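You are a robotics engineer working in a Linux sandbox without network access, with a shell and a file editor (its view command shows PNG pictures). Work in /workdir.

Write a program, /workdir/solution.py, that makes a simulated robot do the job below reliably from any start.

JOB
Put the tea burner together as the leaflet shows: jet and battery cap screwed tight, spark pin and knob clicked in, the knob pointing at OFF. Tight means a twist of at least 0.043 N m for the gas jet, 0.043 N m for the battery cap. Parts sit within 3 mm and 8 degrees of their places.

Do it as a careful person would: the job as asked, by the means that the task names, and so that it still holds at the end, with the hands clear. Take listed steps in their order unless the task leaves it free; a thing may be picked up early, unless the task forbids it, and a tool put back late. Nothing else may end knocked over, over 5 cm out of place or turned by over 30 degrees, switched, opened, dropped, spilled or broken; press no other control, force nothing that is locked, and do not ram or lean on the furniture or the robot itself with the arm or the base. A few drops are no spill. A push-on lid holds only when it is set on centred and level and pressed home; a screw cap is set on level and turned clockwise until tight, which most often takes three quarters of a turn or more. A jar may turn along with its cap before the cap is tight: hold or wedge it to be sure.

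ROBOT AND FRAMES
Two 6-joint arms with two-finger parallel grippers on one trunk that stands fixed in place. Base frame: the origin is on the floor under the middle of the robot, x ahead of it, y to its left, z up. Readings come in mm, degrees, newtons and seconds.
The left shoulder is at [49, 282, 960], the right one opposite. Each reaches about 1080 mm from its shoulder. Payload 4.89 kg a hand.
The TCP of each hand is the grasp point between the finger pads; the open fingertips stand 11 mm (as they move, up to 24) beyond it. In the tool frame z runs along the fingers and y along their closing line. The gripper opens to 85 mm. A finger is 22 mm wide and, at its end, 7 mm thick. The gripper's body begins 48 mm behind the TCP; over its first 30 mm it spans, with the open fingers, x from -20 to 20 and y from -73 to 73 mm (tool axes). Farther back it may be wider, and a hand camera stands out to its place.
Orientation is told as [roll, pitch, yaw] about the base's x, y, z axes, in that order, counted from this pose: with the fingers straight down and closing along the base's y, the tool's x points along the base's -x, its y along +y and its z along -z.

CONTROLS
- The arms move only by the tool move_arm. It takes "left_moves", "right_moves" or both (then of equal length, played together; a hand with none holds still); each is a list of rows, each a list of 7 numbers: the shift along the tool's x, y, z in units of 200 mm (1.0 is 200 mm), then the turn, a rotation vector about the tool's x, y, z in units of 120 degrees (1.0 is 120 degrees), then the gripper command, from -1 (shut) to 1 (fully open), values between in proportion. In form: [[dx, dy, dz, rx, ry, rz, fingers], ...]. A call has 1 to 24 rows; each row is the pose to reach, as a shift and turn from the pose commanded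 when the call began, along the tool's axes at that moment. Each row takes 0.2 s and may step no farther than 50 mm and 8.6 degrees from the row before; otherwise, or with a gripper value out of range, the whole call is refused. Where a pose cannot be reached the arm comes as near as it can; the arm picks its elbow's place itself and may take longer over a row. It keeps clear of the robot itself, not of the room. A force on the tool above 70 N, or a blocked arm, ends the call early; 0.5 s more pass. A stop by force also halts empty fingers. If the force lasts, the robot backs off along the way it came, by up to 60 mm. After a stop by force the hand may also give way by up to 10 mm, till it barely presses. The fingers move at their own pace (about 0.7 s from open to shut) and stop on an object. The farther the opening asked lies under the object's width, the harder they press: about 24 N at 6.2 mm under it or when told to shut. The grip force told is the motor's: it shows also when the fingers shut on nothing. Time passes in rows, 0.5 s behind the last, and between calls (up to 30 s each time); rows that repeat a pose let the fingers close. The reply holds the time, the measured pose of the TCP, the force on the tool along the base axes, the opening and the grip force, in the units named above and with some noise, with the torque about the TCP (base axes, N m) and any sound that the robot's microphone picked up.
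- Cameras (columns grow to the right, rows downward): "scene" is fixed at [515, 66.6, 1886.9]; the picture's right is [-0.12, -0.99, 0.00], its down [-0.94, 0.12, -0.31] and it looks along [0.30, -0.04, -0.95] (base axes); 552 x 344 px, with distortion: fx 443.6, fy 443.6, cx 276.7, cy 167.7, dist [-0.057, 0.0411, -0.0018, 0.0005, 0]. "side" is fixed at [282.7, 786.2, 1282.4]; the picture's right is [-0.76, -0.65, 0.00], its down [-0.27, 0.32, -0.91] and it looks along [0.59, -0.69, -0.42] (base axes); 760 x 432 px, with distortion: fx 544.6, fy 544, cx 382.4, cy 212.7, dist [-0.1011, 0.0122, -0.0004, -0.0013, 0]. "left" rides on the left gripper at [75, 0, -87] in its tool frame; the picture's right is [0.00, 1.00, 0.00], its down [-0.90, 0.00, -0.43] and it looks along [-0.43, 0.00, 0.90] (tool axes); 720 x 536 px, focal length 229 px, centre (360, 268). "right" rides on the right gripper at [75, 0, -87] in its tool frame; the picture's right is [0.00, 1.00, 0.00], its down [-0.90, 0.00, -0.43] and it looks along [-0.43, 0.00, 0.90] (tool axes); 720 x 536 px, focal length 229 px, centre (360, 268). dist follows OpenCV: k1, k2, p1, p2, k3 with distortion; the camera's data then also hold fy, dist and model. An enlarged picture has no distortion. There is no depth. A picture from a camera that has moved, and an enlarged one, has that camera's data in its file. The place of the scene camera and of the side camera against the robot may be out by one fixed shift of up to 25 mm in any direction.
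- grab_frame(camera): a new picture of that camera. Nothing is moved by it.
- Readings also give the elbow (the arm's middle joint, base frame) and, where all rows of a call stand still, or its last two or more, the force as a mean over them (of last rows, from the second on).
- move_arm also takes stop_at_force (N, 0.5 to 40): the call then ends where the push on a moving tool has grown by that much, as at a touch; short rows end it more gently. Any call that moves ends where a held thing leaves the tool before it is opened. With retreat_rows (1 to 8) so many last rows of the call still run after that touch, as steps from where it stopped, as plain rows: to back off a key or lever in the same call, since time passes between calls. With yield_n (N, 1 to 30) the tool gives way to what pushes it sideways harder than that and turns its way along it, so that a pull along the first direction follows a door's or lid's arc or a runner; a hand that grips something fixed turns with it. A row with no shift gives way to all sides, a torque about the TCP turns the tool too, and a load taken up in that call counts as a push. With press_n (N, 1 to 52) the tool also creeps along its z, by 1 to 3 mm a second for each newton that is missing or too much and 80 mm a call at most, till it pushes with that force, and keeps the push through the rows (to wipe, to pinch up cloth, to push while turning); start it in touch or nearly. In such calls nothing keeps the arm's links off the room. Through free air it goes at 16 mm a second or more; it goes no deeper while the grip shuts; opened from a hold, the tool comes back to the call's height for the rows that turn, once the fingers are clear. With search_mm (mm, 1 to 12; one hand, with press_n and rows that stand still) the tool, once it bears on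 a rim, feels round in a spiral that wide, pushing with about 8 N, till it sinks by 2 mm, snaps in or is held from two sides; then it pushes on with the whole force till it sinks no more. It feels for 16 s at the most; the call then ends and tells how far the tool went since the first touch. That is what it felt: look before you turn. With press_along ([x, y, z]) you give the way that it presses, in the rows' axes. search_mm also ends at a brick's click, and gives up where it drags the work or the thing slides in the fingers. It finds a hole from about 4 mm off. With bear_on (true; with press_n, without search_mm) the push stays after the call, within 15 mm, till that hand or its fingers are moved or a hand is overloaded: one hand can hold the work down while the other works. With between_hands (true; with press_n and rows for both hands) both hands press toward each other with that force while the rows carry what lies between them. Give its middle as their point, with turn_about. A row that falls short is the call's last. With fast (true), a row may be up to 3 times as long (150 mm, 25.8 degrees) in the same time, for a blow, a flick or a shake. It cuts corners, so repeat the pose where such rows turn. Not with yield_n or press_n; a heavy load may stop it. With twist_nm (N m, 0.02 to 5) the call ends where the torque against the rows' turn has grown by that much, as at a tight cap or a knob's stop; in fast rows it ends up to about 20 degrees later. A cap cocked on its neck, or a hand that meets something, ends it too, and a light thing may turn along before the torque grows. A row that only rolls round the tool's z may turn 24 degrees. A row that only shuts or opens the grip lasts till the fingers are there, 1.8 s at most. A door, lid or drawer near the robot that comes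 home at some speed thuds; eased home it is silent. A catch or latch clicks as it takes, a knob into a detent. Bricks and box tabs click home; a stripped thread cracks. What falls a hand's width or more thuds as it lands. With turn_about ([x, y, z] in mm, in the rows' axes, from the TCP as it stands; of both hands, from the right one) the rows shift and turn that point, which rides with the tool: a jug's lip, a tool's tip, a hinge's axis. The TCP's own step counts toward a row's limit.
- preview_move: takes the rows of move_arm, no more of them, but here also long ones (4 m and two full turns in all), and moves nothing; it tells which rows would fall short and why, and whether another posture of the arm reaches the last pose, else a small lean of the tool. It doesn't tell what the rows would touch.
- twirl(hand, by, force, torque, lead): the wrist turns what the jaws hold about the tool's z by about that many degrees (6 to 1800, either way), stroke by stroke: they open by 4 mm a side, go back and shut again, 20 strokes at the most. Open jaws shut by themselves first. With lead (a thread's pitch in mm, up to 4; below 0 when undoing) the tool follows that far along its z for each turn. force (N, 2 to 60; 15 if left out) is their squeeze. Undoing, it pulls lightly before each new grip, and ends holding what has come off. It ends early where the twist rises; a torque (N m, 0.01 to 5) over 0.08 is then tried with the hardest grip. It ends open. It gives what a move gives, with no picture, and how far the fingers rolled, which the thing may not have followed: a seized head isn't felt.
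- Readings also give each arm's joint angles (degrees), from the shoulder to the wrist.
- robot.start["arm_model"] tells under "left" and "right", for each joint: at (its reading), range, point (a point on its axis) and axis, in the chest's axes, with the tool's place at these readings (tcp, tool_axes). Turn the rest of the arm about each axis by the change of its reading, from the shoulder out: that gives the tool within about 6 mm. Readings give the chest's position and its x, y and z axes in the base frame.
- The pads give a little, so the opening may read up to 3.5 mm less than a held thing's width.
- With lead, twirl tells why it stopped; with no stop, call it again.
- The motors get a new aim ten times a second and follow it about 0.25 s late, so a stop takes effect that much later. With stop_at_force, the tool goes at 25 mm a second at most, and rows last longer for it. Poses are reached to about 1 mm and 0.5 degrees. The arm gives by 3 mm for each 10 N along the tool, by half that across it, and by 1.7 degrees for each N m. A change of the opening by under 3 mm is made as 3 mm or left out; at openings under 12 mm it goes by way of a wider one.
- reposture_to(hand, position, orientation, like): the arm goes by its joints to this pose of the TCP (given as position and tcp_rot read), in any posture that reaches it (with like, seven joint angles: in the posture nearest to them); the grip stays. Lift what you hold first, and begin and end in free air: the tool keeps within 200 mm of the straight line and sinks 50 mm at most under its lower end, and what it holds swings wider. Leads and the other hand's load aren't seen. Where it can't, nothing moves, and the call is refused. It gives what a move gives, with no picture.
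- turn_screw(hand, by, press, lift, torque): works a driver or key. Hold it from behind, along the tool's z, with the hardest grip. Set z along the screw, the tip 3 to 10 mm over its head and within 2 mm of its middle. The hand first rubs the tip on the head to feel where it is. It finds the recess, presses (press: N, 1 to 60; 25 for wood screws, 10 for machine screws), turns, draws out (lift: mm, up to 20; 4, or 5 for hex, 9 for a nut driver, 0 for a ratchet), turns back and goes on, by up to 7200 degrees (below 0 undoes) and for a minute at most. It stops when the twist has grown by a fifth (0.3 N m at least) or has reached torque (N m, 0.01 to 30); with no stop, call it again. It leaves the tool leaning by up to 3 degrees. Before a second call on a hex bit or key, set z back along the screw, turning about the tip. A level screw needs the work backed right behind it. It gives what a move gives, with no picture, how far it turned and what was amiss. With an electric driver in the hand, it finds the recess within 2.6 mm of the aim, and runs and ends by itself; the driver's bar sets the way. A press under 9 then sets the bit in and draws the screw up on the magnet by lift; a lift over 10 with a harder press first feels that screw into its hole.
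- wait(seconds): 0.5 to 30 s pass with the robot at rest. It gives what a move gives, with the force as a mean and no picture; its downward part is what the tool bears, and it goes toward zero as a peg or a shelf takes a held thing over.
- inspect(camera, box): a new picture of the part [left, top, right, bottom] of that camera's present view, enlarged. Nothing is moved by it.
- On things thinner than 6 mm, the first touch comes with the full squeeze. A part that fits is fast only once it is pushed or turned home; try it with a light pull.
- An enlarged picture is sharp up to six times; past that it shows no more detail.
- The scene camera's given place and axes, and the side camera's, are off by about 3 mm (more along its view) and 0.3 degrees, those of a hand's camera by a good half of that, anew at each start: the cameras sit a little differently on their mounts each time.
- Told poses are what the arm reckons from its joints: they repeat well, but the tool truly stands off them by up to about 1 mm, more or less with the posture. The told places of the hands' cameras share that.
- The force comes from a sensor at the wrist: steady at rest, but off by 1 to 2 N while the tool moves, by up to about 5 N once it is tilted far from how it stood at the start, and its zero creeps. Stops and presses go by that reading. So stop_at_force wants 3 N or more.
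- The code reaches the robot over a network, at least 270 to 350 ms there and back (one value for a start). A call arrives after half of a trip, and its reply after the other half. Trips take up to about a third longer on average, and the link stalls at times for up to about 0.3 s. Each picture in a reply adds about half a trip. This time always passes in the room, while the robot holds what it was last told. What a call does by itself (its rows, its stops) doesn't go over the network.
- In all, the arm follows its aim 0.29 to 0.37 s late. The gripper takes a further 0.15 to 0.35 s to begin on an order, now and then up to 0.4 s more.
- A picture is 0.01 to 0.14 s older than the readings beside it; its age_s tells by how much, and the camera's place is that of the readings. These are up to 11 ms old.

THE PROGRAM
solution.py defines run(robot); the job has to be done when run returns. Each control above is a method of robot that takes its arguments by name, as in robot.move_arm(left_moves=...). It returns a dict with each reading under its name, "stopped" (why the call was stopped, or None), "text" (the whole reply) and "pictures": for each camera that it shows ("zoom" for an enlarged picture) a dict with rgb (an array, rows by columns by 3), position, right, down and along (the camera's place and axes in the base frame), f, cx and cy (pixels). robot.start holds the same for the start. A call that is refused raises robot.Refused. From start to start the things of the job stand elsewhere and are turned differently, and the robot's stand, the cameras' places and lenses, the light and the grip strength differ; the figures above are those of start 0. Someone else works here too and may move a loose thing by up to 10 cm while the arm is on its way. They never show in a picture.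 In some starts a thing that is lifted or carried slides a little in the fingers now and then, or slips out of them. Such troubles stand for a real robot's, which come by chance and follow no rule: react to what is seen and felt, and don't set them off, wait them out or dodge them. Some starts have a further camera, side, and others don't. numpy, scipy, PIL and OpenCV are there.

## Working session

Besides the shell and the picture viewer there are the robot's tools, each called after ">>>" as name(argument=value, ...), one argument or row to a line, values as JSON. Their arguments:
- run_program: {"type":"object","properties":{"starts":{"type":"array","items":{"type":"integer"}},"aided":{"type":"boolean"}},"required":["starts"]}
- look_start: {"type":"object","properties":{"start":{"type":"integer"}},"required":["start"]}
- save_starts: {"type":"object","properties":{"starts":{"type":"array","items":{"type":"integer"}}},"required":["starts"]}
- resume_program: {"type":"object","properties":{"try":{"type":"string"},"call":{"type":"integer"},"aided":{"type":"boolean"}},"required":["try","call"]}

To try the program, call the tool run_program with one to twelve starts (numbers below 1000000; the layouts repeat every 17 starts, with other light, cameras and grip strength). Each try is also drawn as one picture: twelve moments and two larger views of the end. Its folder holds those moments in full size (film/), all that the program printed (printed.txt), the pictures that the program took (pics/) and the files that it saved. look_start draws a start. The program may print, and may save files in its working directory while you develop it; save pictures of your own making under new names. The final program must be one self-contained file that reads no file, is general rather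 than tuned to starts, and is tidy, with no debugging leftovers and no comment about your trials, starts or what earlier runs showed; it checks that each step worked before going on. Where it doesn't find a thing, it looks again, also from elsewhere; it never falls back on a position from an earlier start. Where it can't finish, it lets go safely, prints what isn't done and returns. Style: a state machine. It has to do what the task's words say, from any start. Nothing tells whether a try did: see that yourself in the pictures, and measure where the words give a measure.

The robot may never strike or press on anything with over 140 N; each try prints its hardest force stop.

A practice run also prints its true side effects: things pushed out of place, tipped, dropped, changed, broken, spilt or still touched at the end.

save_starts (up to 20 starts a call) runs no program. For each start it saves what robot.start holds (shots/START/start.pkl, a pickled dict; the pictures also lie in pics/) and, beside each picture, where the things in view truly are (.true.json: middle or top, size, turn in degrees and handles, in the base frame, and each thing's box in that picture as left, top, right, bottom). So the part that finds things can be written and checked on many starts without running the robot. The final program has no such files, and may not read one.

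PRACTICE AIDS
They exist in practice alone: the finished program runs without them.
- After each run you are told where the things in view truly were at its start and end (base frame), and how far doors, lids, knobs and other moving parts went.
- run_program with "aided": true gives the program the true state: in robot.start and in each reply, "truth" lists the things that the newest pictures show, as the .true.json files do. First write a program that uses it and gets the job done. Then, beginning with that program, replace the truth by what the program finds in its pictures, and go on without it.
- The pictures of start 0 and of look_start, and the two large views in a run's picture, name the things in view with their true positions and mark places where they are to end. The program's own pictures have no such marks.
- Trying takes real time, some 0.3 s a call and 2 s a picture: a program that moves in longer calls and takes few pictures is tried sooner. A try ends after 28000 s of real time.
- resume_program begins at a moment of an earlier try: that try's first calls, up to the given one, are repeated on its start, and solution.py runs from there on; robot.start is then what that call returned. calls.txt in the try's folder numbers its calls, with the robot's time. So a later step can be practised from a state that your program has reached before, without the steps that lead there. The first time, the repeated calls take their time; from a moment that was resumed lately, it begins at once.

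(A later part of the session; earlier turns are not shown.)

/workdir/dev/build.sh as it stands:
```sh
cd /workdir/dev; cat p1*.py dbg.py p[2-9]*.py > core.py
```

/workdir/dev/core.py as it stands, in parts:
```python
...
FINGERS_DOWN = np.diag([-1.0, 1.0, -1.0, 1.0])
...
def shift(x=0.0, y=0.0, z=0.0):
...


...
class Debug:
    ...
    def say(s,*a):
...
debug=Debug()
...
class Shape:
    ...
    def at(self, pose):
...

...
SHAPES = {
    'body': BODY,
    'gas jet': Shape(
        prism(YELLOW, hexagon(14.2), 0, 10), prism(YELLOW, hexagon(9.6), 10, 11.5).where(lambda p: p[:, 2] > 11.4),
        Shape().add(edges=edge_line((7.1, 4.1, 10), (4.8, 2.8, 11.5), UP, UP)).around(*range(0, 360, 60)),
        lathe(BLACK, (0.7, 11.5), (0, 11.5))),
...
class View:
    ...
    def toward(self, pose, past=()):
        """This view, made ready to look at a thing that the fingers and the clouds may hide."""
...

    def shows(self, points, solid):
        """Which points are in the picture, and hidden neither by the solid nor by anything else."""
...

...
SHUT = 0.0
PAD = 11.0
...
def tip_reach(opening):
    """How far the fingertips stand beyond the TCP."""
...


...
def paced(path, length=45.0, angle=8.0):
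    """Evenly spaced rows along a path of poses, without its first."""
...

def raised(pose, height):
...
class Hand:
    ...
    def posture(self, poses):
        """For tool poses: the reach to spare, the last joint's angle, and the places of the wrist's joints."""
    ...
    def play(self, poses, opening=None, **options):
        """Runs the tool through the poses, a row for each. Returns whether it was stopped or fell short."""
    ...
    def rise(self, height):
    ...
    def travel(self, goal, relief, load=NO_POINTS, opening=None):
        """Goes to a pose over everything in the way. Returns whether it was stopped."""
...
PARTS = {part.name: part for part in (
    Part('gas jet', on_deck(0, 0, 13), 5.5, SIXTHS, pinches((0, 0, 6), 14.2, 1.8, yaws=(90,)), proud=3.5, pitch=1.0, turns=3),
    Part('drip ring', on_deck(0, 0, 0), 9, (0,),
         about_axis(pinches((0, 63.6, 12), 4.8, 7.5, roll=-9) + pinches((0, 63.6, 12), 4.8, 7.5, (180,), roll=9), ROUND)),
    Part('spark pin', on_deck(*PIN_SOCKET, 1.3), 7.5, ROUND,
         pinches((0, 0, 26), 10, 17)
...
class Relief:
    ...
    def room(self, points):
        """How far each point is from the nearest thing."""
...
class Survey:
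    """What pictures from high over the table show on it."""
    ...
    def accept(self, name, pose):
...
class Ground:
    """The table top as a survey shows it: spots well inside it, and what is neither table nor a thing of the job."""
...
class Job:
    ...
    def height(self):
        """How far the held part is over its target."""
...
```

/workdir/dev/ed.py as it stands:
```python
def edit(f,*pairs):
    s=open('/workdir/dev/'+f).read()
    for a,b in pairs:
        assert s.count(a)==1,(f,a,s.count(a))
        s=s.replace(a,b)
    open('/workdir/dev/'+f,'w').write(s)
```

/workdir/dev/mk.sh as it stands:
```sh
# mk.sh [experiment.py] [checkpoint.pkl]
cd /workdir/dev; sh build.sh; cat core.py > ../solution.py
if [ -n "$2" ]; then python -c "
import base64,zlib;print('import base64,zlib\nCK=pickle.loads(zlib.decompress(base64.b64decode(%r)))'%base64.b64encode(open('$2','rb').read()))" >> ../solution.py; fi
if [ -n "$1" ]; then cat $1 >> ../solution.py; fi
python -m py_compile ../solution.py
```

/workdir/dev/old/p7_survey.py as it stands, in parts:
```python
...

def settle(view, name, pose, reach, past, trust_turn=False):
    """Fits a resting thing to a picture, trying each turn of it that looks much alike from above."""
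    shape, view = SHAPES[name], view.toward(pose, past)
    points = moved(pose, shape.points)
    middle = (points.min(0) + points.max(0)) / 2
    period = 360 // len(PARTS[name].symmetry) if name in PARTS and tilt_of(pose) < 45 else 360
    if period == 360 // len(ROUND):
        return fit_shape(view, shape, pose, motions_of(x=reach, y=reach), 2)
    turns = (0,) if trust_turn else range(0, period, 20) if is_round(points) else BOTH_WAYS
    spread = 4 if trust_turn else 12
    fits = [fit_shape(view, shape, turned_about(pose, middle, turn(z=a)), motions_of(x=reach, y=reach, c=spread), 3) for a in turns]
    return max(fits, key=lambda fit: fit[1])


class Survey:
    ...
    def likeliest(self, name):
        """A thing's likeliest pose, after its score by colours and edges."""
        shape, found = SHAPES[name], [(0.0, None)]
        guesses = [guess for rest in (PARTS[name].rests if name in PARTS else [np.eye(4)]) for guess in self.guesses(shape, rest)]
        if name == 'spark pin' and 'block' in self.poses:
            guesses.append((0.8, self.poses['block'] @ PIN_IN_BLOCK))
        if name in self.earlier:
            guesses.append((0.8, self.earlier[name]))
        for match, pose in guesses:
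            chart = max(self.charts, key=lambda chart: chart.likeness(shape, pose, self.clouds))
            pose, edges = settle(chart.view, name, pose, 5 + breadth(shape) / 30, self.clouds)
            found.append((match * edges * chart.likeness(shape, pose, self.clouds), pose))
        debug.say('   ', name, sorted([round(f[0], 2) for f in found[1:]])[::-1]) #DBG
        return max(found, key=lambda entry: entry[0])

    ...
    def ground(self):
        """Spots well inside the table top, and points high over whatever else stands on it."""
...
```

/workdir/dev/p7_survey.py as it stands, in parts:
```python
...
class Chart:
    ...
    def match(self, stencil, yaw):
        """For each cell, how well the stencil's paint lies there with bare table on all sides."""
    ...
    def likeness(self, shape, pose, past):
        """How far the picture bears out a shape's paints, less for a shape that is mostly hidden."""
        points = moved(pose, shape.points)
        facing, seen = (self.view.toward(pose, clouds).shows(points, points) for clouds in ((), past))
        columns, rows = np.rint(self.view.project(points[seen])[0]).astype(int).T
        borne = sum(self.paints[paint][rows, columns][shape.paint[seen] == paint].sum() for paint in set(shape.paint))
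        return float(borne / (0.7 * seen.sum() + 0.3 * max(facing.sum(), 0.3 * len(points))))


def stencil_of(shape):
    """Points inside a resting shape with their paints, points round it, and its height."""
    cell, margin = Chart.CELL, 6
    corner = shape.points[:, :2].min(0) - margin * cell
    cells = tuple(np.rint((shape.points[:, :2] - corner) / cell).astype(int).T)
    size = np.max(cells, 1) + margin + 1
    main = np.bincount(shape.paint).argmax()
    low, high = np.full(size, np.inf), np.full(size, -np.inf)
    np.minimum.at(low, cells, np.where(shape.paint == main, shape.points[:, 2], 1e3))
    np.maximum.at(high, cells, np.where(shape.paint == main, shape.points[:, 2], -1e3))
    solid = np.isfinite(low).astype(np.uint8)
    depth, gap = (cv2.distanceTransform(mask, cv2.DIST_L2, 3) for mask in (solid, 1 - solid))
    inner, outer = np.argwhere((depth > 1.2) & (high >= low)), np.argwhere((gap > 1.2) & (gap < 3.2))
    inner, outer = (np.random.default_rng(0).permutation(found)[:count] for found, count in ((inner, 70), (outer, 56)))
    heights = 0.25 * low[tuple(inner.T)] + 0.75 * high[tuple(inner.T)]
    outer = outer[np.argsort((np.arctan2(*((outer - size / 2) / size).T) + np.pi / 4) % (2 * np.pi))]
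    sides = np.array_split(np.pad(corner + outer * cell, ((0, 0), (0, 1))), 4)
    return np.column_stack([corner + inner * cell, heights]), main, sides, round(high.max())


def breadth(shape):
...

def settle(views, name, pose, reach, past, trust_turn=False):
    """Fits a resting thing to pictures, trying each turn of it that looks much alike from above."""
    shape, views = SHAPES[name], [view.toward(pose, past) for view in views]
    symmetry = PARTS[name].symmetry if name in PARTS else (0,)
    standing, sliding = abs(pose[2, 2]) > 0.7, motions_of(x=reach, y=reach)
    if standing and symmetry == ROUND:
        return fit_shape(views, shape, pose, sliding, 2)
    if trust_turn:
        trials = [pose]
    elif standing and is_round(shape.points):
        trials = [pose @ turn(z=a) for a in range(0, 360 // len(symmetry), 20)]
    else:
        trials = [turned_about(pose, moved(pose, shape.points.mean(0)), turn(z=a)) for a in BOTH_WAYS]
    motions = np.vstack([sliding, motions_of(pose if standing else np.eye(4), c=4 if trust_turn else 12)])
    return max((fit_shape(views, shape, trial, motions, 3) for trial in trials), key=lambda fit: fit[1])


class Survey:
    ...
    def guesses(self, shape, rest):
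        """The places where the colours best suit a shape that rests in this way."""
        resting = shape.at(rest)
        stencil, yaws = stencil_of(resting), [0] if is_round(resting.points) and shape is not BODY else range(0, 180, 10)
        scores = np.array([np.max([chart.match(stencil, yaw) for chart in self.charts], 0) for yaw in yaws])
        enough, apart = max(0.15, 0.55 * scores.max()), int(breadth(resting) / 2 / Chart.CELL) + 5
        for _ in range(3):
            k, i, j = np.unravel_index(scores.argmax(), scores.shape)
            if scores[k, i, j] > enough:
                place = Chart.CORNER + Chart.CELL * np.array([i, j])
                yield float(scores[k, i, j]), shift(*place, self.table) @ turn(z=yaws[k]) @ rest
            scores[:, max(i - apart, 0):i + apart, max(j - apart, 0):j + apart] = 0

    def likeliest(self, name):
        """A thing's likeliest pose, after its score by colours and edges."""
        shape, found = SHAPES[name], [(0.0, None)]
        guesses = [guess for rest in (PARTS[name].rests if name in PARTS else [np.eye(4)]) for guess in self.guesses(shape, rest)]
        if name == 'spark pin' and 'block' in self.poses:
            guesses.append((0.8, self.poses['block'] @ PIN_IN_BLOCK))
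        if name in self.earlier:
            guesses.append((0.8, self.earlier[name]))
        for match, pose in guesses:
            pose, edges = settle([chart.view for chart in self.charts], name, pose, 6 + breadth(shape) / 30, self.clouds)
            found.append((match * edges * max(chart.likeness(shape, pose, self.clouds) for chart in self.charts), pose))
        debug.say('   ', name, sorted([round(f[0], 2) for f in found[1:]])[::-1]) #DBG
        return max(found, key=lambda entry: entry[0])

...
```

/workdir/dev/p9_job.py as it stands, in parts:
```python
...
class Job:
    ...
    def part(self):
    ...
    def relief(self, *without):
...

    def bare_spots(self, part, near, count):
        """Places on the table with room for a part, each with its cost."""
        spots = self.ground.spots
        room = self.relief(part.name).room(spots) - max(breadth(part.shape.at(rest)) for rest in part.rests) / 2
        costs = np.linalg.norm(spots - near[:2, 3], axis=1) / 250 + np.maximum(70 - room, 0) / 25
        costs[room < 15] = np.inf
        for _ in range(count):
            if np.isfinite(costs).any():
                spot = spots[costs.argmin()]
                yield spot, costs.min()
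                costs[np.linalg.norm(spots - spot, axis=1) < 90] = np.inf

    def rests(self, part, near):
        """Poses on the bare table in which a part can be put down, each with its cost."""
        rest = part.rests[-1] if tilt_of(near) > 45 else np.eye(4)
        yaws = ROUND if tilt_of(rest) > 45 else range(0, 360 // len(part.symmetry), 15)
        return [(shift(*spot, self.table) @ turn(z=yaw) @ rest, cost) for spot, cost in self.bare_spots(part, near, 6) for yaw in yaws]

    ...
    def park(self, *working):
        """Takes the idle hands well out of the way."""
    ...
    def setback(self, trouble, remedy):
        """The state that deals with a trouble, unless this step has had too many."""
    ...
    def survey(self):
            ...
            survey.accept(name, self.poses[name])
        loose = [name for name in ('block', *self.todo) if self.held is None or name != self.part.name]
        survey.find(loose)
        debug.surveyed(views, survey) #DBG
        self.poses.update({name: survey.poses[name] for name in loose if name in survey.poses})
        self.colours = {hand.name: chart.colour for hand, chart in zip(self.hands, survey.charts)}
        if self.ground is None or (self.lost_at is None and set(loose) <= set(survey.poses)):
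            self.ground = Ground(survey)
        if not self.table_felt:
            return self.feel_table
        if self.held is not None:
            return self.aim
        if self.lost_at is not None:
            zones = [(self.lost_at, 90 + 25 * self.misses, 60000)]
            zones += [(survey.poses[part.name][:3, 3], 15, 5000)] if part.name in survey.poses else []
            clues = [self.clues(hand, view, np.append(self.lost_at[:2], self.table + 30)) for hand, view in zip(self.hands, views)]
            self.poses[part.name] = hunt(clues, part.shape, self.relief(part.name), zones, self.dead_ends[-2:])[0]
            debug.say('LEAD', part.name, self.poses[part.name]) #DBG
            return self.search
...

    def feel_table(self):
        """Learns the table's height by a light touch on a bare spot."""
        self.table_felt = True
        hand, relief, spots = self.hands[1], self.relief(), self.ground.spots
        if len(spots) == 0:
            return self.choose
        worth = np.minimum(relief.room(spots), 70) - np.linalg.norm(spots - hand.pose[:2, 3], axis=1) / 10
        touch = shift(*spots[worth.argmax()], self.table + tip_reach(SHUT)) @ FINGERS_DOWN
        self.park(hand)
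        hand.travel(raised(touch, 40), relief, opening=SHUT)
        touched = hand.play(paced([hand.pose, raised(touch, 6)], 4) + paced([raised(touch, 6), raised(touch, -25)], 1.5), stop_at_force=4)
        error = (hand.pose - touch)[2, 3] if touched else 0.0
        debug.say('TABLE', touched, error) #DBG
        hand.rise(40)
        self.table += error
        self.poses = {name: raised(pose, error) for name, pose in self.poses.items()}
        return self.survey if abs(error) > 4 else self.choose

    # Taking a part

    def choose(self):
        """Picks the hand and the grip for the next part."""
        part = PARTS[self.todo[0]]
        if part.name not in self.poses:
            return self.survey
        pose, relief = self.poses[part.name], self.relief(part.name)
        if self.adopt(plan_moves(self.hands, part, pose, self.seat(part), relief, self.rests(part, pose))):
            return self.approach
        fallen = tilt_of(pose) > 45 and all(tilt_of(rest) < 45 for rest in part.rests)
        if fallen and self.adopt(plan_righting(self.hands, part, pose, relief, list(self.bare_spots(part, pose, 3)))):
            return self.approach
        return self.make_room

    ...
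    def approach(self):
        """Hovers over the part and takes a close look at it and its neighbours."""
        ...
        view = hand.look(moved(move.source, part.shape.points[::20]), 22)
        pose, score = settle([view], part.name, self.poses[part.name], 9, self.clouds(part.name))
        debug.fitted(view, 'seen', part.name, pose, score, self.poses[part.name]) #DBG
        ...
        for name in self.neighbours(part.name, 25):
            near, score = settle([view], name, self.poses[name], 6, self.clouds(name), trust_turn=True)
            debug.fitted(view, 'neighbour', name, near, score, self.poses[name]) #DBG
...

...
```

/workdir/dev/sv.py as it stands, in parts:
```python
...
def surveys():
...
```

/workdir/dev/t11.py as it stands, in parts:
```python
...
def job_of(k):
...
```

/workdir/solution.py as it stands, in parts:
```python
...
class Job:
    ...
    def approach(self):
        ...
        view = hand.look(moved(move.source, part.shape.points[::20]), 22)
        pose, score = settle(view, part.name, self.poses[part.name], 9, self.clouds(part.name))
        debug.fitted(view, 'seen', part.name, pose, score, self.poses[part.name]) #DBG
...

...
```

```bash
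cd /workdir/dev && cat > /tmp/e.py <<'EOF'
import sys; sys.path.insert(0,'/workdir/dev')
from ed import edit
edit('p7_survey.py',
("""def settle(views, name, pose, reach, past, trust_turn=False):
    \"\"\"Fits a resting thing to pictures, trying each turn of it that looks much alike from above.\"\"\"
    shape, views = SHAPES[name], [view.toward(pose, past) for view in views]""",
"""def settle(view, name, pose, reach, past, trust_turn=False):
    \"\"\"Fits a resting thing to a picture, trying each turn of it that looks much alike from above.\"\"\"
    shape, views = SHAPES[name], [view.toward(pose, past)]"""),
("""            pose, edges = settle([chart.view for chart in self.charts], name, pose, 6 + breadth(shape) / 30, self.clouds)
            found.append((match * edges * max(chart.likeness(shape, pose, self.clouds) for chart in self.charts), pose))
""","""            chart = max(self.charts, key=lambda chart: chart.likeness(shape, pose, self.clouds))
            pose, edges = settle(chart.view, name, pose, 5 + np.ptp(shape.points[:, 2]) / 7, self.clouds)
            found.append((match * edges * chart.likeness(shape, pose, self.clouds), pose))
"""))
edit('p9_job.py',("settle([view], part.name","settle(view, part.name"),("settle([view], name,","settle(view, name,"))
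EOF
python /tmp/e.py; sh build.sh; export OMP_NUM_THREADS=1 OPENBLAS_NUM_THREADS=1; time (python sv2.py 0 > /tmp/a.txt 2>&1 & sleep 2; python sv2.py 1 > /tmp/b.txt 2>&1; wait; cat /tmp/a.txt /tmp/b.txt | sort -k2,2V)
```

```text
102 L0 1232 
17 L0 1247 battery d20 y0 [0.24, 0.24]
34 L0 1247 battery d18 y0 [0.29, 0.27]
103 L1 1266 battery d1 y0 [0.17, 0.0]
18 L1 1326 battery d1 y0 [0.14, 0.01]
104 L2 1335 burner cup d4 y0 [0.3, 0] | trivet d1 y0 [0.19, 0] | knob collar d5 y0 [0.6, 0]
19 L2 1402 
2 L2 1389 
105 L3 1232 battery d1 y0 [0.12, 0.01]
20 L3 1246 battery d0 y0 [0.1, 0.0] | battery cap d1 y0 [0.42, 0.28]
106 L4 1264 
21 L4 1265 battery d1 y0 [0.17, 0.02]
107 L5 1233 battery d8 y0 [0.1, 0.07]
22 L5 1239 battery MISSING | gas knob d1 y8 [0.37, 0.15]
23 L6 1362 
24 L7 1270 block d1 y0 [0.17, 0]
25 L8 1419 
42 L8 1430 
26 L9 1437 
43 L9 1420 
27 L10 1375 trivet d1 y0 [0.14, 0.0] | battery d10 y0 [0.09, 0.0]
44 L10 1398 trivet d1 y0 [0.14, 0.0]
28 L11 1376 battery d0 y0 [0.19, 0.01]
12 L12 1376 gas knob d0 y14 [0.25, 0]
29 L12 1430 trivet d0 y0 [0.15, 0]
13 L13 1451 battery d2 y0 [0.25, 0.16] | gas knob d4 y-7 [0.3, 0.04]
30 L13 1429 
31 L14 1327 
48 L14 1309 
32 L15 1367 
16 L16 1264 body d0 y0 [0.19, 0.05] | battery MISSING | gas jet d1 y0 [0.34, 0.25]
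33 L16 1266 battery MISSING
real	4m21.887s
user	8m26.076s
sys	0m2.600s
```

```bash
cd /workdir/dev && cat > /tmp/e.py <<'EOF'
import sys; sys.path.insert(0,'/workdir/dev')
from ed import edit
edit('p7_survey.py',
("""            chart = max(self.charts, key=lambda chart: chart.likeness(shape, pose, self.clouds))
            pose, edges = settle(chart.view, name, pose, 5 + np.ptp(shape.points[:, 2]) / 7, self.clouds)
            found.append((match * edges * chart.likeness(shape, pose, self.clouds), pose))
""","""            chart = max(self.charts, key=lambda chart: chart.likeness(shape, pose, self.clouds)[0])
            pose, edges = settle(chart.view, name, pose, 5 + breadth(shape) / 30, self.clouds)
            likeness, sight = np.transpose([chart.likeness(shape, pose, self.clouds) for chart in self.charts])
            found.append((match * edges * (likeness @ sight) / (sight.sum() + 1e-6), pose))
"""),
("""        \"\"\"How far the picture bears out a shape's paints, less for a shape that is mostly hidden.\"\"\"""",
"""        \"\"\"How far the picture bears out a shape's paints, less for one that is mostly hidden; and how well it shows.\"\"\""""),
("""        return float(borne / (0.7 * seen.sum() + 0.3 * max(facing.sum(), 0.3 * len(points))))""",
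"""        whole = max(facing.sum(), 0.3 * len(points))
        return borne / (0.7 * seen.sum() + 0.3 * whole), (seen.sum() / whole) ** 2"""),
("""        scores = np.array([np.max([chart.match(stencil, yaw) for chart in self.charts], 0) for yaw in yaws])
""","""        scores = np.array([[chart.match(stencil, yaw) for chart in self.charts] for yaw in yaws])
        scores = scores.max(1) + 0.3 * scores.min(1)
"""))
EOF
python /tmp/e.py; sh build.sh; export OMP_NUM_THREADS=1 OPENBLAS_NUM_THREADS=1; time (python sv2.py 0 > /tmp/a.txt 2>&1 & sleep 2; python sv2.py 1 > /tmp/b.txt 2>&1; wait; cat /tmp/a.txt /tmp/b.txt | sort -k2,2V)
```

```text
102 L0 1232 
17 L0 1247 
34 L0 1247 
103 L1 1266 battery MISSING
18 L1 1326 battery d1 y0 [np.float64(0.14), np.float64(0.0)]
104 L2 1335 burner cup d4 y0 [np.float64(0.32), 0] | trivet d1 y0 [np.float64(0.19), 0] | knob collar d5 y0 [np.float64(0.6), 0]
19 L2 1402 
2 L2 1389 
105 L3 1232 battery d1 y0 [np.float64(0.12), np.float64(0.0)]
20 L3 1246 battery d0 y0 [np.float64(0.1), np.float64(0.0)]
106 L4 1264 
21 L4 1265 battery d1 y0 [np.float64(0.16), np.float64(0.07)]
107 L5 1233 battery d4 y0 [np.float64(0.11), np.float64(0.06)] | gas knob d2 y8 [np.float64(0.36), np.float64(0.14)]
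22 L5 1239 gas knob d1 y8 [np.float64(0.48), np.float64(0.18)]
23 L6 1362 spark pin d4 y0 [np.float64(0.3), np.float64(0.0)]
24 L7 1270 gas knob d0 y-177 [np.float64(0.22), 0] | block d1 y0 [np.float64(0.16), 0]
25 L8 1419 
42 L8 1430 spark pin d4 y0 [np.float64(0.35), 0]
26 L9 1437 
43 L9 1420 
27 L10 1375 trivet d1 y0 [np.float64(0.14), np.float64(0.01)] | battery d10 y0 [np.float64(0.07), np.float64(0.01)]
44 L10 1398 trivet d1 y0 [np.float64(0.14), np.float64(0.01)] | gas knob d0 y178 [np.float64(0.37), np.float64(0.18)]
28 L11 1376 battery d0 y0 [np.float64(0.16), np.float64(0.01)]
12 L12 1376 gas knob d1 y-143 [np.float64(0.28), 0]
29 L12 1430 trivet d0 y0 [np.float64(0.15), 0] | battery d8 y0 [np.float64(0.15), np.float64(0.05)]
13 L13 1451 gas knob d4 y-7 [np.float64(0.31), np.float64(0.09)]
30 L13 1429 
31 L14 1327 battery d6 y0 [np.float64(0.16), np.float64(0.06)]
48 L14 1309 gas knob d3 y6 [np.float64(0.33), np.float64(0.2)]
32 L15 1367 
16 L16 1264 battery MISSING | gas jet d1 y0 [np.float64(0.35), np.float64(0.26)]
33 L16 1266 battery MISSING
real	4m18.594s
user	8m18.393s
sys	0m9.121s
```

```bash
cd /workdir/dev && cat > /tmp/e.py <<'EOF'
import sys; sys.path.insert(0,'/workdir/dev')
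from ed import edit
edit('p7_survey.py',
("""    main = np.bincount(shape.paint).argmax()
    low, high = np.full(size, np.inf), np.full(size, -np.inf)
""","""    low, high, top = np.full(size, np.inf), np.full(size, -np.inf), np.full(size, -np.inf)
    np.maximum.at(top, cells, shape.points[:, 2])
    main = np.bincount(shape.paint[shape.points[:, 2] > top[cells] - 0.5]).argmax()
"""),
("""    \"\"\"Points inside a resting shape with their paints, points round it, and its height.\"\"\"""",
"""    \"\"\"Points inside a resting shape, the paint that it shows from above, points round it, and its height.\"\"\""""),
("sorted([round(f[0], 2) for f in found[1:]])","sorted([round(float(f[0]), 2) for f in found[1:]])"))
EOF
python /tmp/e.py; sh build.sh; export OMP_NUM_THREADS=1 OPENBLAS_NUM_THREADS=1; time (python sv2.py 0 > /tmp/a.txt 2>&1 & sleep 2; python sv2.py 1 > /tmp/b.txt 2>&1; wait; cat /tmp/a.txt /tmp/b.txt | sort -k2,2V | grep '\[\|MISS')
```

```text
103 L1 1266 battery MISSING
18 L1 1326 battery d1 y0 [0.14, 0.0]
104 L2 1335 burner cup d4 y0 [0.32, 0] | trivet d1 y0 [0.19, 0] | knob collar d5 y0 [0.6, 0]
20 L3 1246 battery d0 y0 [0.17, 0.0]
107 L5 1233 gas knob d2 y8 [0.36, 0.14]
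22 L5 1239 gas knob d1 y8 [0.48, 0.18]
23 L6 1362 spark pin d4 y0 [0.3, 0.0]
24 L7 1270 gas knob d0 y-177 [0.22, 0] | block d1 y0 [0.16, 0]
42 L8 1430 spark pin d4 y0 [0.35, 0]
27 L10 1375 trivet d1 y0 [0.14, 0.01]
44 L10 1398 trivet d1 y0 [0.14, 0.01] | gas knob d0 y178 [0.37, 0.18]
28 L11 1376 battery d0 y0 [0.14, 0.01]
12 L12 1376 gas knob d1 y-143 [0.28, 0]
29 L12 1430 trivet d0 y0 [0.15, 0]
13 L13 1451 gas knob d4 y-7 [0.31, 0.09]
48 L14 1309 gas knob d3 y6 [0.33, 0.2]
16 L16 1264 gas jet d1 y0 [0.35, 0.26]
real	4m7.502s
user	7m53.271s
sys	0m7.894s
```

```bash
cd /workdir/dev && cat > /tmp/e.py <<'EOF'
import sys; sys.path.insert(0,'/workdir/dev')
from ed import edit
s=open('p9_job.py').read()
a=s.index("    def feel_table(self):"); b=s.index("    # Taking a part")
s=s[:a]+'''    def feel_table(self):
        """Learns the table's height by a light touch on a bare spot; a surprise is checked elsewhere."""
        hand = self.hands[1]
        touches = [shift(*spot, self.table + tip_reach(SHUT)) @ FINGERS_DOWN
                   for spot, _ in self.bare_spots(PARTS[self.todo[0]], hand.pose, 8)]
        touches = [touch for touch in touches if hand.posture(raised(touch, 60))[0] > 40]
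        touch = touches[self.misses % len(touches)] if touches else None
        self.park(hand)
        if touch is None or hand.travel(raised(touch, 40), self.relief(), opening=SHUT):
            self.misses += 1
            return self.setback('the table could not be felt', self.survey)
        hand.play(paced([hand.pose, raised(touch, 6)], 4) + paced([raised(touch, 6), raised(touch, -25)], 1.5), stop_at_force=4)
        error = (hand.pose - touch)[2, 3]
        debug.say('TABLE', error, touch) #DBG
        hand.rise(40)
        self.table += error
        self.poses = {name: raised(pose, error) for name, pose in self.poses.items()}
        self.table_felt = abs(error) < 4
        if not self.table_felt:
            self.misses += 1
            return self.setback('the table was not at the height supposed', self.survey)
        return self.choose

'''+s[b:]
open('p9_job.py','w').write(s)
edit('p9_job.py',
("""        if not self.table_felt:
            return self.feel_table
""","""        if self.lost_at is None and self.misses < 2 and not set(loose) <= set(self.poses):
            self.misses += 1
            return self.survey
        if not self.table_felt:
            return self.feel_table
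"""))
EOF
python /tmp/e.py; sh mk.sh; cat > sv4.py <<'EOF'
from sv import *
from t11 import job_of
for k,V,P in surveys():
    if k>=100 or not os.path.exists('/workdir/shots/%d'%(k%17)): continue
    job=job_of(k%17); S=Survey(V,740,{})
    for n in P: S.accept(n,P[n])
    job.poses=dict(P); job.ground=Ground(S); hand=job.hands[1]
    T=[(shift(*s,764)@FINGERS_DOWN,c) for s,c in job.bare_spots(PARTS['gas jet'],shift(780,-250),8)]
    print(k,[(int(t[0,3]),int(t[1,3]),int(job.relief().room(t[:3,3]))) for t,c in T if hand.posture(raised(t,60))[0]>40][:4])
EOF
python sv4.py 2>&1 | grep -v calib
```

```text
12 [(760, -540, 83), (760, -360, 58), (860, -580, 78), (860, -320, 51)]
13 [(680, -280, 80), (900, -320, 86), (680, -380, 81), (760, -460, 79)]
16 [(740, -340, 78), (800, -420, 82), (740, -220, 15), (740, -500, 65)]
2 [(840, -260, 82), (700, -200, 76), (840, -360, 89), (760, -420, 94)]
17 [(760, -200, 11), (740, -480, 87), (840, -520, 81)]
18 [(880, -460, 81), (680, -540, 84), (800, -560, 81), (900, -560, 77)]
19 [(840, -260, 82), (700, -200, 76), (840, -360, 89), (760, -420, 94)]
20 [(860, -380, 78), (880, -480, 80), (880, -140, 66), (780, -120, 34)]
21 [(840, -380, 76), (800, -480, 80), (760, -240, 24), (740, -560, 120)]
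22 [(740, -300, 56), (840, -280, 60), (740, -400, 62), (900, -560, 77)]
23 [(900, -400, 77), (740, -480, 83), (760, -580, 88), (800, -400, 58)]
24 [(900, -460, 83), (900, -320, 66), (760, -180, 6), (740, -440, 71)]
25 [(920, -240, 68), (680, -220, 60), (860, -320, 59), (880, -540, 83)]
26 [(740, -360, 82), (720, -200, 53), (680, -440, 121), (840, -380, 70)]
27 [(860, -340, 70), (680, -440, 78), (760, -300, 51), (800, -620, 91)]
31 [(680, -360, 59), (920, -380, 80), (900, -600, 87), (760, 0, 60)]
28 [(800, -380, 39), (700, -380, 45), (820, -600, 87), (820, -260, 45)]
29 [(760, -540, 83), (760, -360, 58), (860, -580, 78), (680, -220, 14)]
30 [(680, -280, 80), (900, -320, 86), (680, -380, 81), (760, -460, 79)]
32 [(680, -260, 77), (900, -280, 76), (700, -480, 83), (760, -560, 94)]
33 [(740, -340, 78), (800, -420, 82), (740, -220, 15), (740, -500, 65)]
34 [(760, -200, 11), (740, -480, 87), (840, -520, 81)]
42 [(920, -240, 68), (680, -220, 60), (860, -320, 59), (880, -540, 83)]
43 [(740, -360, 82), (720, -200, 53), (720, -460, 78), (840, -380, 70)]
44 [(860, -340, 70), (680, -440, 78), (760, -300, 51), (800, -620, 91)]
48 [(680, -360, 59), (920, -380, 80), (900, -600, 87), (760, 0, 60)]
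```

```bash
cd /workdir/dev && cat > /tmp/e.py <<'EOF'
import sys; sys.path.insert(0,'/workdir/dev')
from ed import edit
edit('p9_job.py',
("""    def bare_spots(self, part, near, count):
        \"\"\"Places on the table with room for a part, each with its cost.\"\"\"
        spots = self.ground.spots
        room = self.relief(part.name).room(spots) - max(breadth(part.shape.at(rest)) for rest in part.rests) / 2
""","""    def bare_spots(self, near, count, part=None):
        \"\"\"Places on the table with room for a part or else for the shut fingers, each with its cost.\"\"\"
        spots = self.ground.spots
        if part:
            room = self.relief(part.name).room(spots) - max(breadth(part.shape.at(rest)) for rest in part.rests) / 2
        else:
            room = self.relief().room(spots) - 2 * PAD
"""),
("self.bare_spots(part, near, 6)","self.bare_spots(near, 6, part)"),
("self.bare_spots(part, pose, 3)","self.bare_spots(pose, 3, part)"),
("""        touches = [shift(*spot, self.table + tip_reach(SHUT)) @ FINGERS_DOWN
                   for spot, _ in self.bare_spots(PARTS[self.todo[0]], hand.pose, 8)]
""","""        touches = [shift(*spot, self.table + tip_reach(SHUT)) @ FINGERS_DOWN for spot, _ in self.bare_spots(hand.pose, 8)]
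"""))
edit('sv4.py',("job.bare_spots(PARTS['gas jet'],shift(780,-250),8)","job.bare_spots(shift(780,-250),8)"))
EOF
python /tmp/e.py; sh mk.sh; python sv4.py 2>&1 | grep -v calib | cut -c1-70 | head -14
```

```text
12 [(740, -540, 92), (820, -600, 104)]
13 [(680, -300, 85), (900, -320, 86), (680, -420, 97), (680, -200, 79)
16 [(740, -360, 94), (740, -460, 88), (840, -340, 56)]
2 [(840, -240, 84), (840, -380, 101), (740, -420, 91), (820, -480, 166
17 [(740, -500, 102), (920, -520, 93), (780, -260, 48)]
18 [(860, -540, 101), (760, -580, 94), (840, -640, 168), (860, -440, 7
19 [(840, -240, 84), (840, -380, 101), (740, -420, 91), (820, -480, 16
20 [(880, -400, 92), (900, -500, 103), (880, -140, 66), (840, -300, 48
21 [(840, -420, 97), (780, -520, 94), (800, -620, 131)]
22 [(740, -320, 72), (880, -600, 91), (840, -280, 60), (740, -580, 75)
23 [(720, -500, 102), (820, -400, 71), (780, -600, 90), (920, -600, 92
24 [(900, -480, 91), (900, -580, 95), (900, -320, 66), (740, -440, 71)
25 [(900, -540, 93), (780, -600, 100), (920, -240, 68)]
26 [(740, -380, 99), (680, -460, 117), (720, -560, 94), (840, -380, 70
```

>>> run_program(
  starts=[43,28,29,30,48,32,33,35],
  aided=true,
)

```text
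start 43: the program ran to its end; ended at 522 s after 240 calls; force stops 0; side effects: none; picture: runs/023_start43/film.png
truly, at the start (base frame, mm): tea burner body middle [862.0, -16.0, 785.0], turned -96.0 degrees; drip ring middle [975.0, -369.0, 748.0], turned -179.0 degrees; burner cup middle [975.0, -208.0, 756.0], turned 102.0 degrees; flame ring middle [644.0, -270.0, 748.0], turned 116.0 degrees; burner cap middle [805.0, -270.0, 746.0], turned 33.0 degrees; pan support middle [924.0, 433.0, 772.0], turned 141.0 degrees; tea pan trivet middle [706.0, 344.0, 750.0], turned 67.0 degrees; knob collar middle [817.0, -491.0, 744.0], turned -38.0 degrees; battery middle [648.0, 117.0, 765.0], turned -122.0 degrees; gas jet middle [716.0, -261.0, 746.0], turned 21.0 degrees; spark pin middle [747.0, 176.0, 745.0], turned -108.0 degrees; gas knob middle [874.0, 173.0, 753.0], turned 174.0 degrees; battery cap middle [848.0, 246.0, 752.0], turned -142.0 degrees; parts block middle [685.0, 193.0, 751.0], turned -83.0 degrees
truly, at the end (base frame, mm): tea burner body middle [862.0, -16.0, 785.0], turned -96.0 degrees; drip ring middle [884.0, -19.0, 818.0], turned -96.0 degrees; burner cup middle [885.0, -18.0, 830.0], turned 70.0 degrees; flame ring middle [886.0, -18.0, 848.0], turned 139.0 degrees; burner cap middle [885.0, -18.0, 856.0], turned 56.0 degrees; pan support middle [884.0, -18.0, 842.0], turned 174.0 degrees; tea pan trivet middle [885.0, -17.0, 877.0], turned 84.0 degrees; knob collar middle [745.0, -64.0, 814.0], turned 0.0 degrees; battery middle [759.0, 60.0, 807.0], turned -128.0 degrees; gas jet middle [884.0, -19.0, 829.0], turned 129.0 degrees; spark pin middle [920.0, -23.0, 830.0], turned -152.0 degrees; gas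 knob middle [746.0, -64.0, 832.0], turned -96.0 degrees; battery cap middle [759.0, 60.0, 826.0], turned 1.0 degrees
The tea burner is put together.
VERDICT ok setbacks ['97 burner cup: it was not where it had been']

start 28: the program ran to its end; ended at 512 s after 222 calls; force stops 0; side effects: none; picture: runs/023_start28/film.png
truly, at the start (base frame, mm): tea burner body middle [845.0, -99.0, 785.0], turned -87.0 degrees; drip ring middle [901.0, -468.0, 748.0], turned 85.0 degrees; burner cup middle [746.0, -293.0, 756.0], turned -15.0 degrees; flame ring middle [725.0, -478.0, 748.0], turned -28.0 degrees; burner cap middle [885.0, -307.0, 746.0], turned -88.0 degrees; pan support middle [863.0, 255.0, 772.0], turned 3.0 degrees; tea pan trivet middle [682.0, 225.0, 750.0], turned -123.0 degrees; knob collar middle [709.0, -571.0, 744.0], turned -168.0 degrees; battery middle [712.0, 110.0, 765.0], turned -10.0 degrees; gas jet middle [754.0, -379.0, 746.0], turned 147.0 degrees; spark pin middle [737.0, 111.0, 745.0], turned 75.0 degrees; gas knob middle [1049.0, 66.0, 753.0], turned -161.0 degrees; battery cap middle [822.0, 108.0, 752.0], turned -134.0 degrees; parts block middle [705.0, 78.0, 751.0], turned -93.0 degrees
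truly, at the end (base frame, mm): tea burner body middle [844.0, -100.0, 785.0], turned -87.0 degrees; drip ring middle [866.0, -99.0, 818.0], turned -88.0 degrees; burner cup middle [867.0, -98.0, 830.0], turned 2.0 degrees; flame ring middle [868.0, -98.0, 848.0], turned 4.0 degrees; burner cap middle [868.0, -98.0, 856.0], turned -71.0 degrees; pan support middle [868.0, -99.0, 842.0], turned 3.0 degrees; tea pan trivet middle [868.0, -99.0, 877.0], turned -177.0 degrees; knob collar middle [736.0, -165.0, 814.0], turned -119.0 degrees; battery middle [730.0, -40.0, 807.0], turned -23.0 degrees; gas jet middle [867.0, -99.0, 829.0], turned -42.0 degrees; spark pin middle [903.0, -97.0, 831.0], turned 79.0 degrees; gas knob middle [736.0, -165.0, 832.0], turned -86.0 degrees; battery cap middle [731.0, -40.0, 826.0], turned 18.0 degrees
The tea burner is put together.
VERDICT ok setbacks ['59 spark pin: no grip on it is free']

start 29: the program ran to its end; ended at 479 s after 210 calls; force stops 0; side effects: none; picture: runs/023_start29/film.png
truly, at the start (base frame, mm): tea burner body middle [857.0, -69.0, 785.0], turned -94.0 degrees; drip ring middle [870.0, -437.0, 748.0], turned -43.0 degrees; burner cup middle [947.0, -272.0, 756.0], turned -141.0 degrees; flame ring middle [791.0, -262.0, 748.0], turned -178.0 degrees; burner cap middle [697.0, -300.0, 746.0], turned -59.0 degrees; pan support middle [976.0, 346.0, 772.0], turned 126.0 degrees; tea pan trivet middle [780.0, 354.0, 750.0], turned 108.0 degrees; knob collar middle [698.0, -430.0, 744.0], turned 77.0 degrees; battery middle [676.0, -27.0, 765.0], turned -93.0 degrees; gas jet middle [660.0, -228.0, 746.0], turned -51.0 degrees; spark pin middle [768.0, 189.0, 745.0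], turned 81.0 degrees; gas knob middle [968.0, 153.0, 753.0], turned -2.0 degrees; battery cap middle [905.0, 117.0, 752.0], turned 34.0 degrees; parts block middle [725.0, 130.0, 751.0], turned -90.0 degrees
truly, at the end (base frame, mm): tea burner body middle [857.0, -69.0, 785.0], turned -94.0 degrees; drip ring middle [879.0, -71.0, 818.0], turned -94.0 degrees; burner cup middle [880.0, -70.0, 830.0], turned -130.0 degrees; flame ring middle [880.0, -69.0, 848.0], turned -167.0 degrees; burner cap middle [880.0, -70.0, 856.0], turned -49.0 degrees; pan support middle [880.0, -70.0, 842.0], turned 176.0 degrees; tea pan trivet middle [880.0, -70.0, 877.0], turned 86.0 degrees; knob collar middle [743.0, -121.0, 814.0], turned 103.0 degrees; battery middle [751.0, 3.0, 807.0], turned -82.0 degrees; gas jet middle [880.0, -70.0, 829.0], turned 146.0 degrees; spark pin middle [916.0, -73.0, 831.0], turned 178.0 degrees; gas knob middle [743.0, -121.0, 832.0], turned -92.0 degrees; battery cap middle [752.0, 4.0, 826.0], turned 179.0 degrees
The tea burner is put together.
VERDICT ok setbacks []

start 30: the program ran to its end; ended at 508 s after 229 calls; force stops 0; side effects: none; picture: runs/023_start30/film.png
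truly, at the start (base frame, mm): tea burner body middle [858.0, -20.0, 785.0], turned -93.0 degrees; drip ring middle [1041.0, -381.0, 748.0], turned 166.0 degrees; burner cup middle [783.0, -239.0, 756.0], turned -155.0 degrees; flame ring middle [786.0, -347.0, 748.0], turned 13.0 degrees; burner cap middle [893.0, -203.0, 746.0], turned 95.0 degrees; pan support middle [874.0, 352.0, 772.0], turned 166.0 degrees; tea pan trivet middle [688.0, 341.0, 750.0], turned 81.0 degrees; knob collar middle [863.0, -466.0, 744.0], turned -69.0 degrees; battery middle [654.0, 105.0, 765.0], turned -110.0 degrees; gas jet middle [676.0, -2.0, 746.0], turned 124.0 degrees; spark pin middle [765.0, 195.0, 774.0], turned -86.0 degrees; gas knob middle [982.0, 202.0, 753.0], turned -80.0 degrees; battery cap middle [850.0, 170.0, 752.0], turned -29.0 degrees; parts block middle [740.0, 193.0, 751.0], turned -86.0 degrees
truly, at the end (base frame, mm): tea burner body middle [858.0, -20.0, 785.0], turned -93.0 degrees; drip ring middle [880.0, -22.0, 818.0], turned -92.0 degrees; burner cup middle [880.0, -22.0, 830.0], turned -127.0 degrees; flame ring middle [881.0, -22.0, 848.0], turned 40.0 degrees; burner cap middle [880.0, -22.0, 856.0], turned 42.0 degrees; pan support middle [880.0, -21.0, 842.0], turned 177.0 degrees; tea pan trivet middle [881.0, -22.0, 877.0], turned 87.0 degrees; knob collar middle [745.0, -75.0, 814.0], turned -41.0 degrees; battery middle [750.0, 49.0, 807.0], turned -113.0 degrees; gas jet middle [881.0, -21.0, 829.0], turned -108.0 degrees; spark pin middle [917.0, -23.0, 830.0], turned -93.0 degrees; gas knob middle [745.0, -75.0, 832.0], turned -93.0 degrees; battery cap middle [751.0, 50.0, 826.0], turned 118.0 degrees
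The tea burner is put together.
VERDICT ok setbacks ['127 pan support: it was not where it had been']

start 48: the program ran to its end; ended at 532 s after 244 calls; force stops 0; side effects: none; picture: runs/023_start48/film.png
truly, at the start (base frame, mm): tea burner body middle [859.0, -174.0, 785.0], turned -89.0 degrees; drip ring middle [1018.0, -501.0, 748.0], turned -138.0 degrees; burner cup middle [816.0, -350.0, 756.0], turned -134.0 degrees; flame ring middle [692.0, -495.0, 748.0], turned -143.0 degrees; burner cap middle [829.0, -445.0, 746.0], turned -94.0 degrees; pan support middle [927.0, 235.0, 772.0], turned -82.0 degrees; tea pan trivet middle [697.0, 191.0, 750.0], turned -93.0 degrees; knob collar middle [794.0, -564.0, 744.0], turned -28.0 degrees; battery middle [681.0, -25.0, 765.0], turned 43.0 degrees; gas jet middle [692.0, -424.0, 746.0], turned 103.0 degrees; spark pin middle [852.0, 57.0, 745.0], turned 158.0 degrees; gas knob middle [984.0, -13.0, 753.0], turned 41.0 degrees; battery cap middle [871.0, -10.0, 752.0], turned -176.0 degrees; parts block middle [799.0, 79.0, 751.0], turned -106.0 degrees
truly, at the end (base frame, mm): tea burner body middle [859.0, -174.0, 785.0], turned -89.0 degrees; drip ring middle [881.0, -174.0, 818.0], turned -88.0 degrees; burner cup middle [881.0, -174.0, 830.0], turned -72.0 degrees; flame ring middle [880.0, -174.0, 848.0], turned -127.0 degrees; burner cap middle [881.0, -173.0, 856.0], turned -77.0 degrees; pan support middle [881.0, -174.0, 842.0], turned -89.0 degrees; tea pan trivet middle [882.0, -175.0, 877.0], turned -179.0 degrees; knob collar middle [749.0, -237.0, 814.0], turned -12.0 degrees; battery middle [746.0, -112.0, 807.0], turned 44.0 degrees; gas jet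 middle [881.0, -174.0, 829.0], turned -104.0 degrees; gas knob middle [750.0, -237.0, 832.0], turned -89.0 degrees; battery cap middle [747.0, -112.0, 826.0], turned 19.0 degrees
The tea burner is put together.
VERDICT ok setbacks ['57 spark pin: no grip on it is free']

start 32: the program ran to its end; ended at 489 s after 224 calls; force stops 0; side effects: none; picture: runs/023_start32/film.png
truly, at the start (base frame, mm): tea burner body middle [874.0, -88.0, 785.0], turned -89.0 degrees; drip ring middle [913.0, -513.0, 748.0], turned -180.0 degrees; burner cup middle [859.0, -379.0, 756.0], turned -6.0 degrees; flame ring middle [673.0, -367.0, 748.0], turned 42.0 degrees; burner cap middle [782.0, -334.0, 746.0], turned -8.0 degrees; pan support middle [953.0, 329.0, 772.0], turned -129.0 degrees; tea pan trivet middle [760.0, 247.0, 750.0], turned -83.0 degrees; knob collar middle [782.0, -408.0, 744.0], turned 81.0 degrees; battery middle [692.0, 146.0, 765.0], turned -4.0 degrees; gas jet middle [669.0, -160.0, 746.0], turned 66.0 degrees; spark pin middle [828.0, 90.0, 745.0], turned 123.0 degrees; gas knob middle [1019.0, 100.0, 753.0], turned -169.0 degrees; battery cap middle [898.0, 145.0, 752.0], turned -14.0 degrees; parts block middle [725.0, 80.0, 751.0], turned -90.0 degrees
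truly, at the end (base frame, mm): tea burner body middle [873.0, -88.0, 785.0], turned -89.0 degrees; drip ring middle [895.0, -88.0, 818.0], turned -89.0 degrees; burner cup middle [895.0, -88.0, 830.0], turned 10.0 degrees; flame ring middle [895.0, -88.0, 848.0], turned 72.0 degrees; burner cap middle [896.0, -88.0, 856.0], turned 9.0 degrees; pan support middle [896.0, -88.0, 842.0], turned -179.0 degrees; tea pan trivet middle [897.0, -88.0, 877.0], turned -89.0 degrees; knob collar middle [763.0, -150.0, 814.0], turned 113.0 degrees; battery middle [761.0, -25.0, 807.0], turned -18.0 degrees; gas jet middle [896.0, -88.0, 829.0], turned 150.0 degrees; spark pin middle [932.0, -87.0, 830.0], turned 177.0 degrees; gas knob middle [764.0, -150.0, 832.0], turned -88.0 degrees; battery cap middle [762.0, -25.0, 826.0], turned 143.0 degrees
The tea burner is put together.
VERDICT ok setbacks []

start 33: the program ran to its end; ended at 482 s after 223 calls; force stops 0; side effects: none; picture: runs/023_start33/film.png
truly, at the start (base frame, mm): tea burner body middle [875.0, -45.0, 785.0], turned -86.0 degrees; drip ring middle [947.0, -401.0, 748.0], turned -68.0 degrees; burner cup middle [1026.0, -248.0, 756.0], turned 170.0 degrees; flame ring middle [907.0, -233.0, 748.0], turned 30.0 degrees; burner cap middle [813.0, -261.0, 746.0], turned 165.0 degrees; pan support middle [1058.0, 340.0, 772.0], turned 13.0 degrees; tea pan trivet middle [820.0, 403.0, 750.0], turned 129.0 degrees; knob collar middle [823.0, -538.0, 744.0], turned -55.0 degrees; battery middle [685.0, 244.0, 765.0], turned -179.0 degrees; gas jet middle [739.0, -197.0, 746.0], turned 174.0 degrees; spark pin middle [788.0, 184.0, 745.0], turned 109.0 degrees; gas knob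 middle [966.0, 190.0, 753.0], turned -50.0 degrees; battery cap middle [926.0, 122.0, 752.0], turned 127.0 degrees; parts block middle [775.0, 130.0, 751.0], turned -90.0 degrees
truly, at the end (base frame, mm): tea burner body middle [874.0, -46.0, 785.0], turned -86.0 degrees; drip ring middle [896.0, -45.0, 818.0], turned -86.0 degrees; burner cup middle [897.0, -44.0, 830.0], turned 174.0 degrees; flame ring middle [897.0, -45.0, 848.0], turned 3.0 degrees; burner cap middle [897.0, -45.0, 856.0], turned -176.0 degrees; pan support middle [897.0, -45.0, 842.0], turned 4.0 degrees; tea pan trivet middle [897.0, -45.0, 877.0], turned 94.0 degrees; knob collar middle [767.0, -112.0, 814.0], turned -22.0 degrees; battery middle [759.0, 13.0, 807.0], turned 155.0 degrees; gas jet middle [897.0, -44.0, 829.0], turned -176.0 degrees; spark pin middle [933.0, -42.0, 831.0], turned -178.0 degrees; gas knob middle [768.0, -112.0, 832.0], turned -86.0 degrees; battery cap middle [760.0, 12.0, 826.0], turned -31.0 degrees
The tea burner is put together.
VERDICT ok setbacks []

start 35: the program ran to its end; ended at 662 s after 272 calls; force stops 0; side effects: none; picture: runs/023_start35/film.png
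truly, at the start (base frame, mm): tea burner body middle [840.0, -161.0, 785.0], turned -93.0 degrees; drip ring middle [1028.0, -494.0, 748.0], turned -9.0 degrees; burner cup middle [919.0, -356.0, 756.0], turned -68.0 degrees; flame ring middle [797.0, -341.0, 748.0], turned -90.0 degrees; burner cap middle [759.0, -459.0, 746.0], turned -45.0 degrees; pan support middle [904.0, 171.0, 772.0], turned 169.0 degrees; tea pan trivet middle [701.0, 317.0, 750.0], turned 77.0 degrees; knob collar middle [695.0, -362.0, 744.0], turned 54.0 degrees; battery middle [622.0, 115.0, 765.0], turned -143.0 degrees; gas jet middle [648.0, -249.0, 746.0], turned 60.0 degrees; spark pin middle [743.0, -8.0, 745.0], turned 166.0 degrees; gas knob middle [960.0, 5.0, 753.0], turned 20.0 degrees; battery cap middle [820.0, 12.0, 752.0], turned -97.0 degrees; parts block middle [725.0, 30.0, 751.0], turned -90.0 degrees
truly, at the end (base frame, mm): tea burner body middle [840.0, -160.0, 785.0], turned -93.0 degrees; drip ring middle [862.0, -161.0, 818.0], turned -93.0 degrees; burner cup middle [863.0, -162.0, 830.0], turned -56.0 degrees; flame ring middle [863.0, -163.0, 848.0], turned -18.0 degrees; burner cap middle [863.0, -163.0, 856.0], turned -17.0 degrees; pan support middle [862.0, -162.0, 842.0], turned 87.0 degrees; tea pan trivet middle [863.0, -163.0, 877.0], turned -3.0 degrees; knob collar middle [725.0, -214.0, 814.0], turned -3.0 degrees; battery middle [732.0, -89.0, 807.0], turned -161.0 degrees; gas jet middle [862.0, -162.0, 829.0], turned -168.0 degrees; spark pin middle [898.0, -164.0, 830.0], turned 162.0 degrees; gas knob middle [726.0, -214.0, 832.0], turned -93.0 degrees; battery cap middle [733.0, -90.0, 826.0], turned 111.0 degrees
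The tea burner is put together.
VERDICT ok setbacks ['57 spark pin: no grip on it is free', '138 pan support: it was not where it had been', '176 knob collar: it slipped out of the fingers']
```

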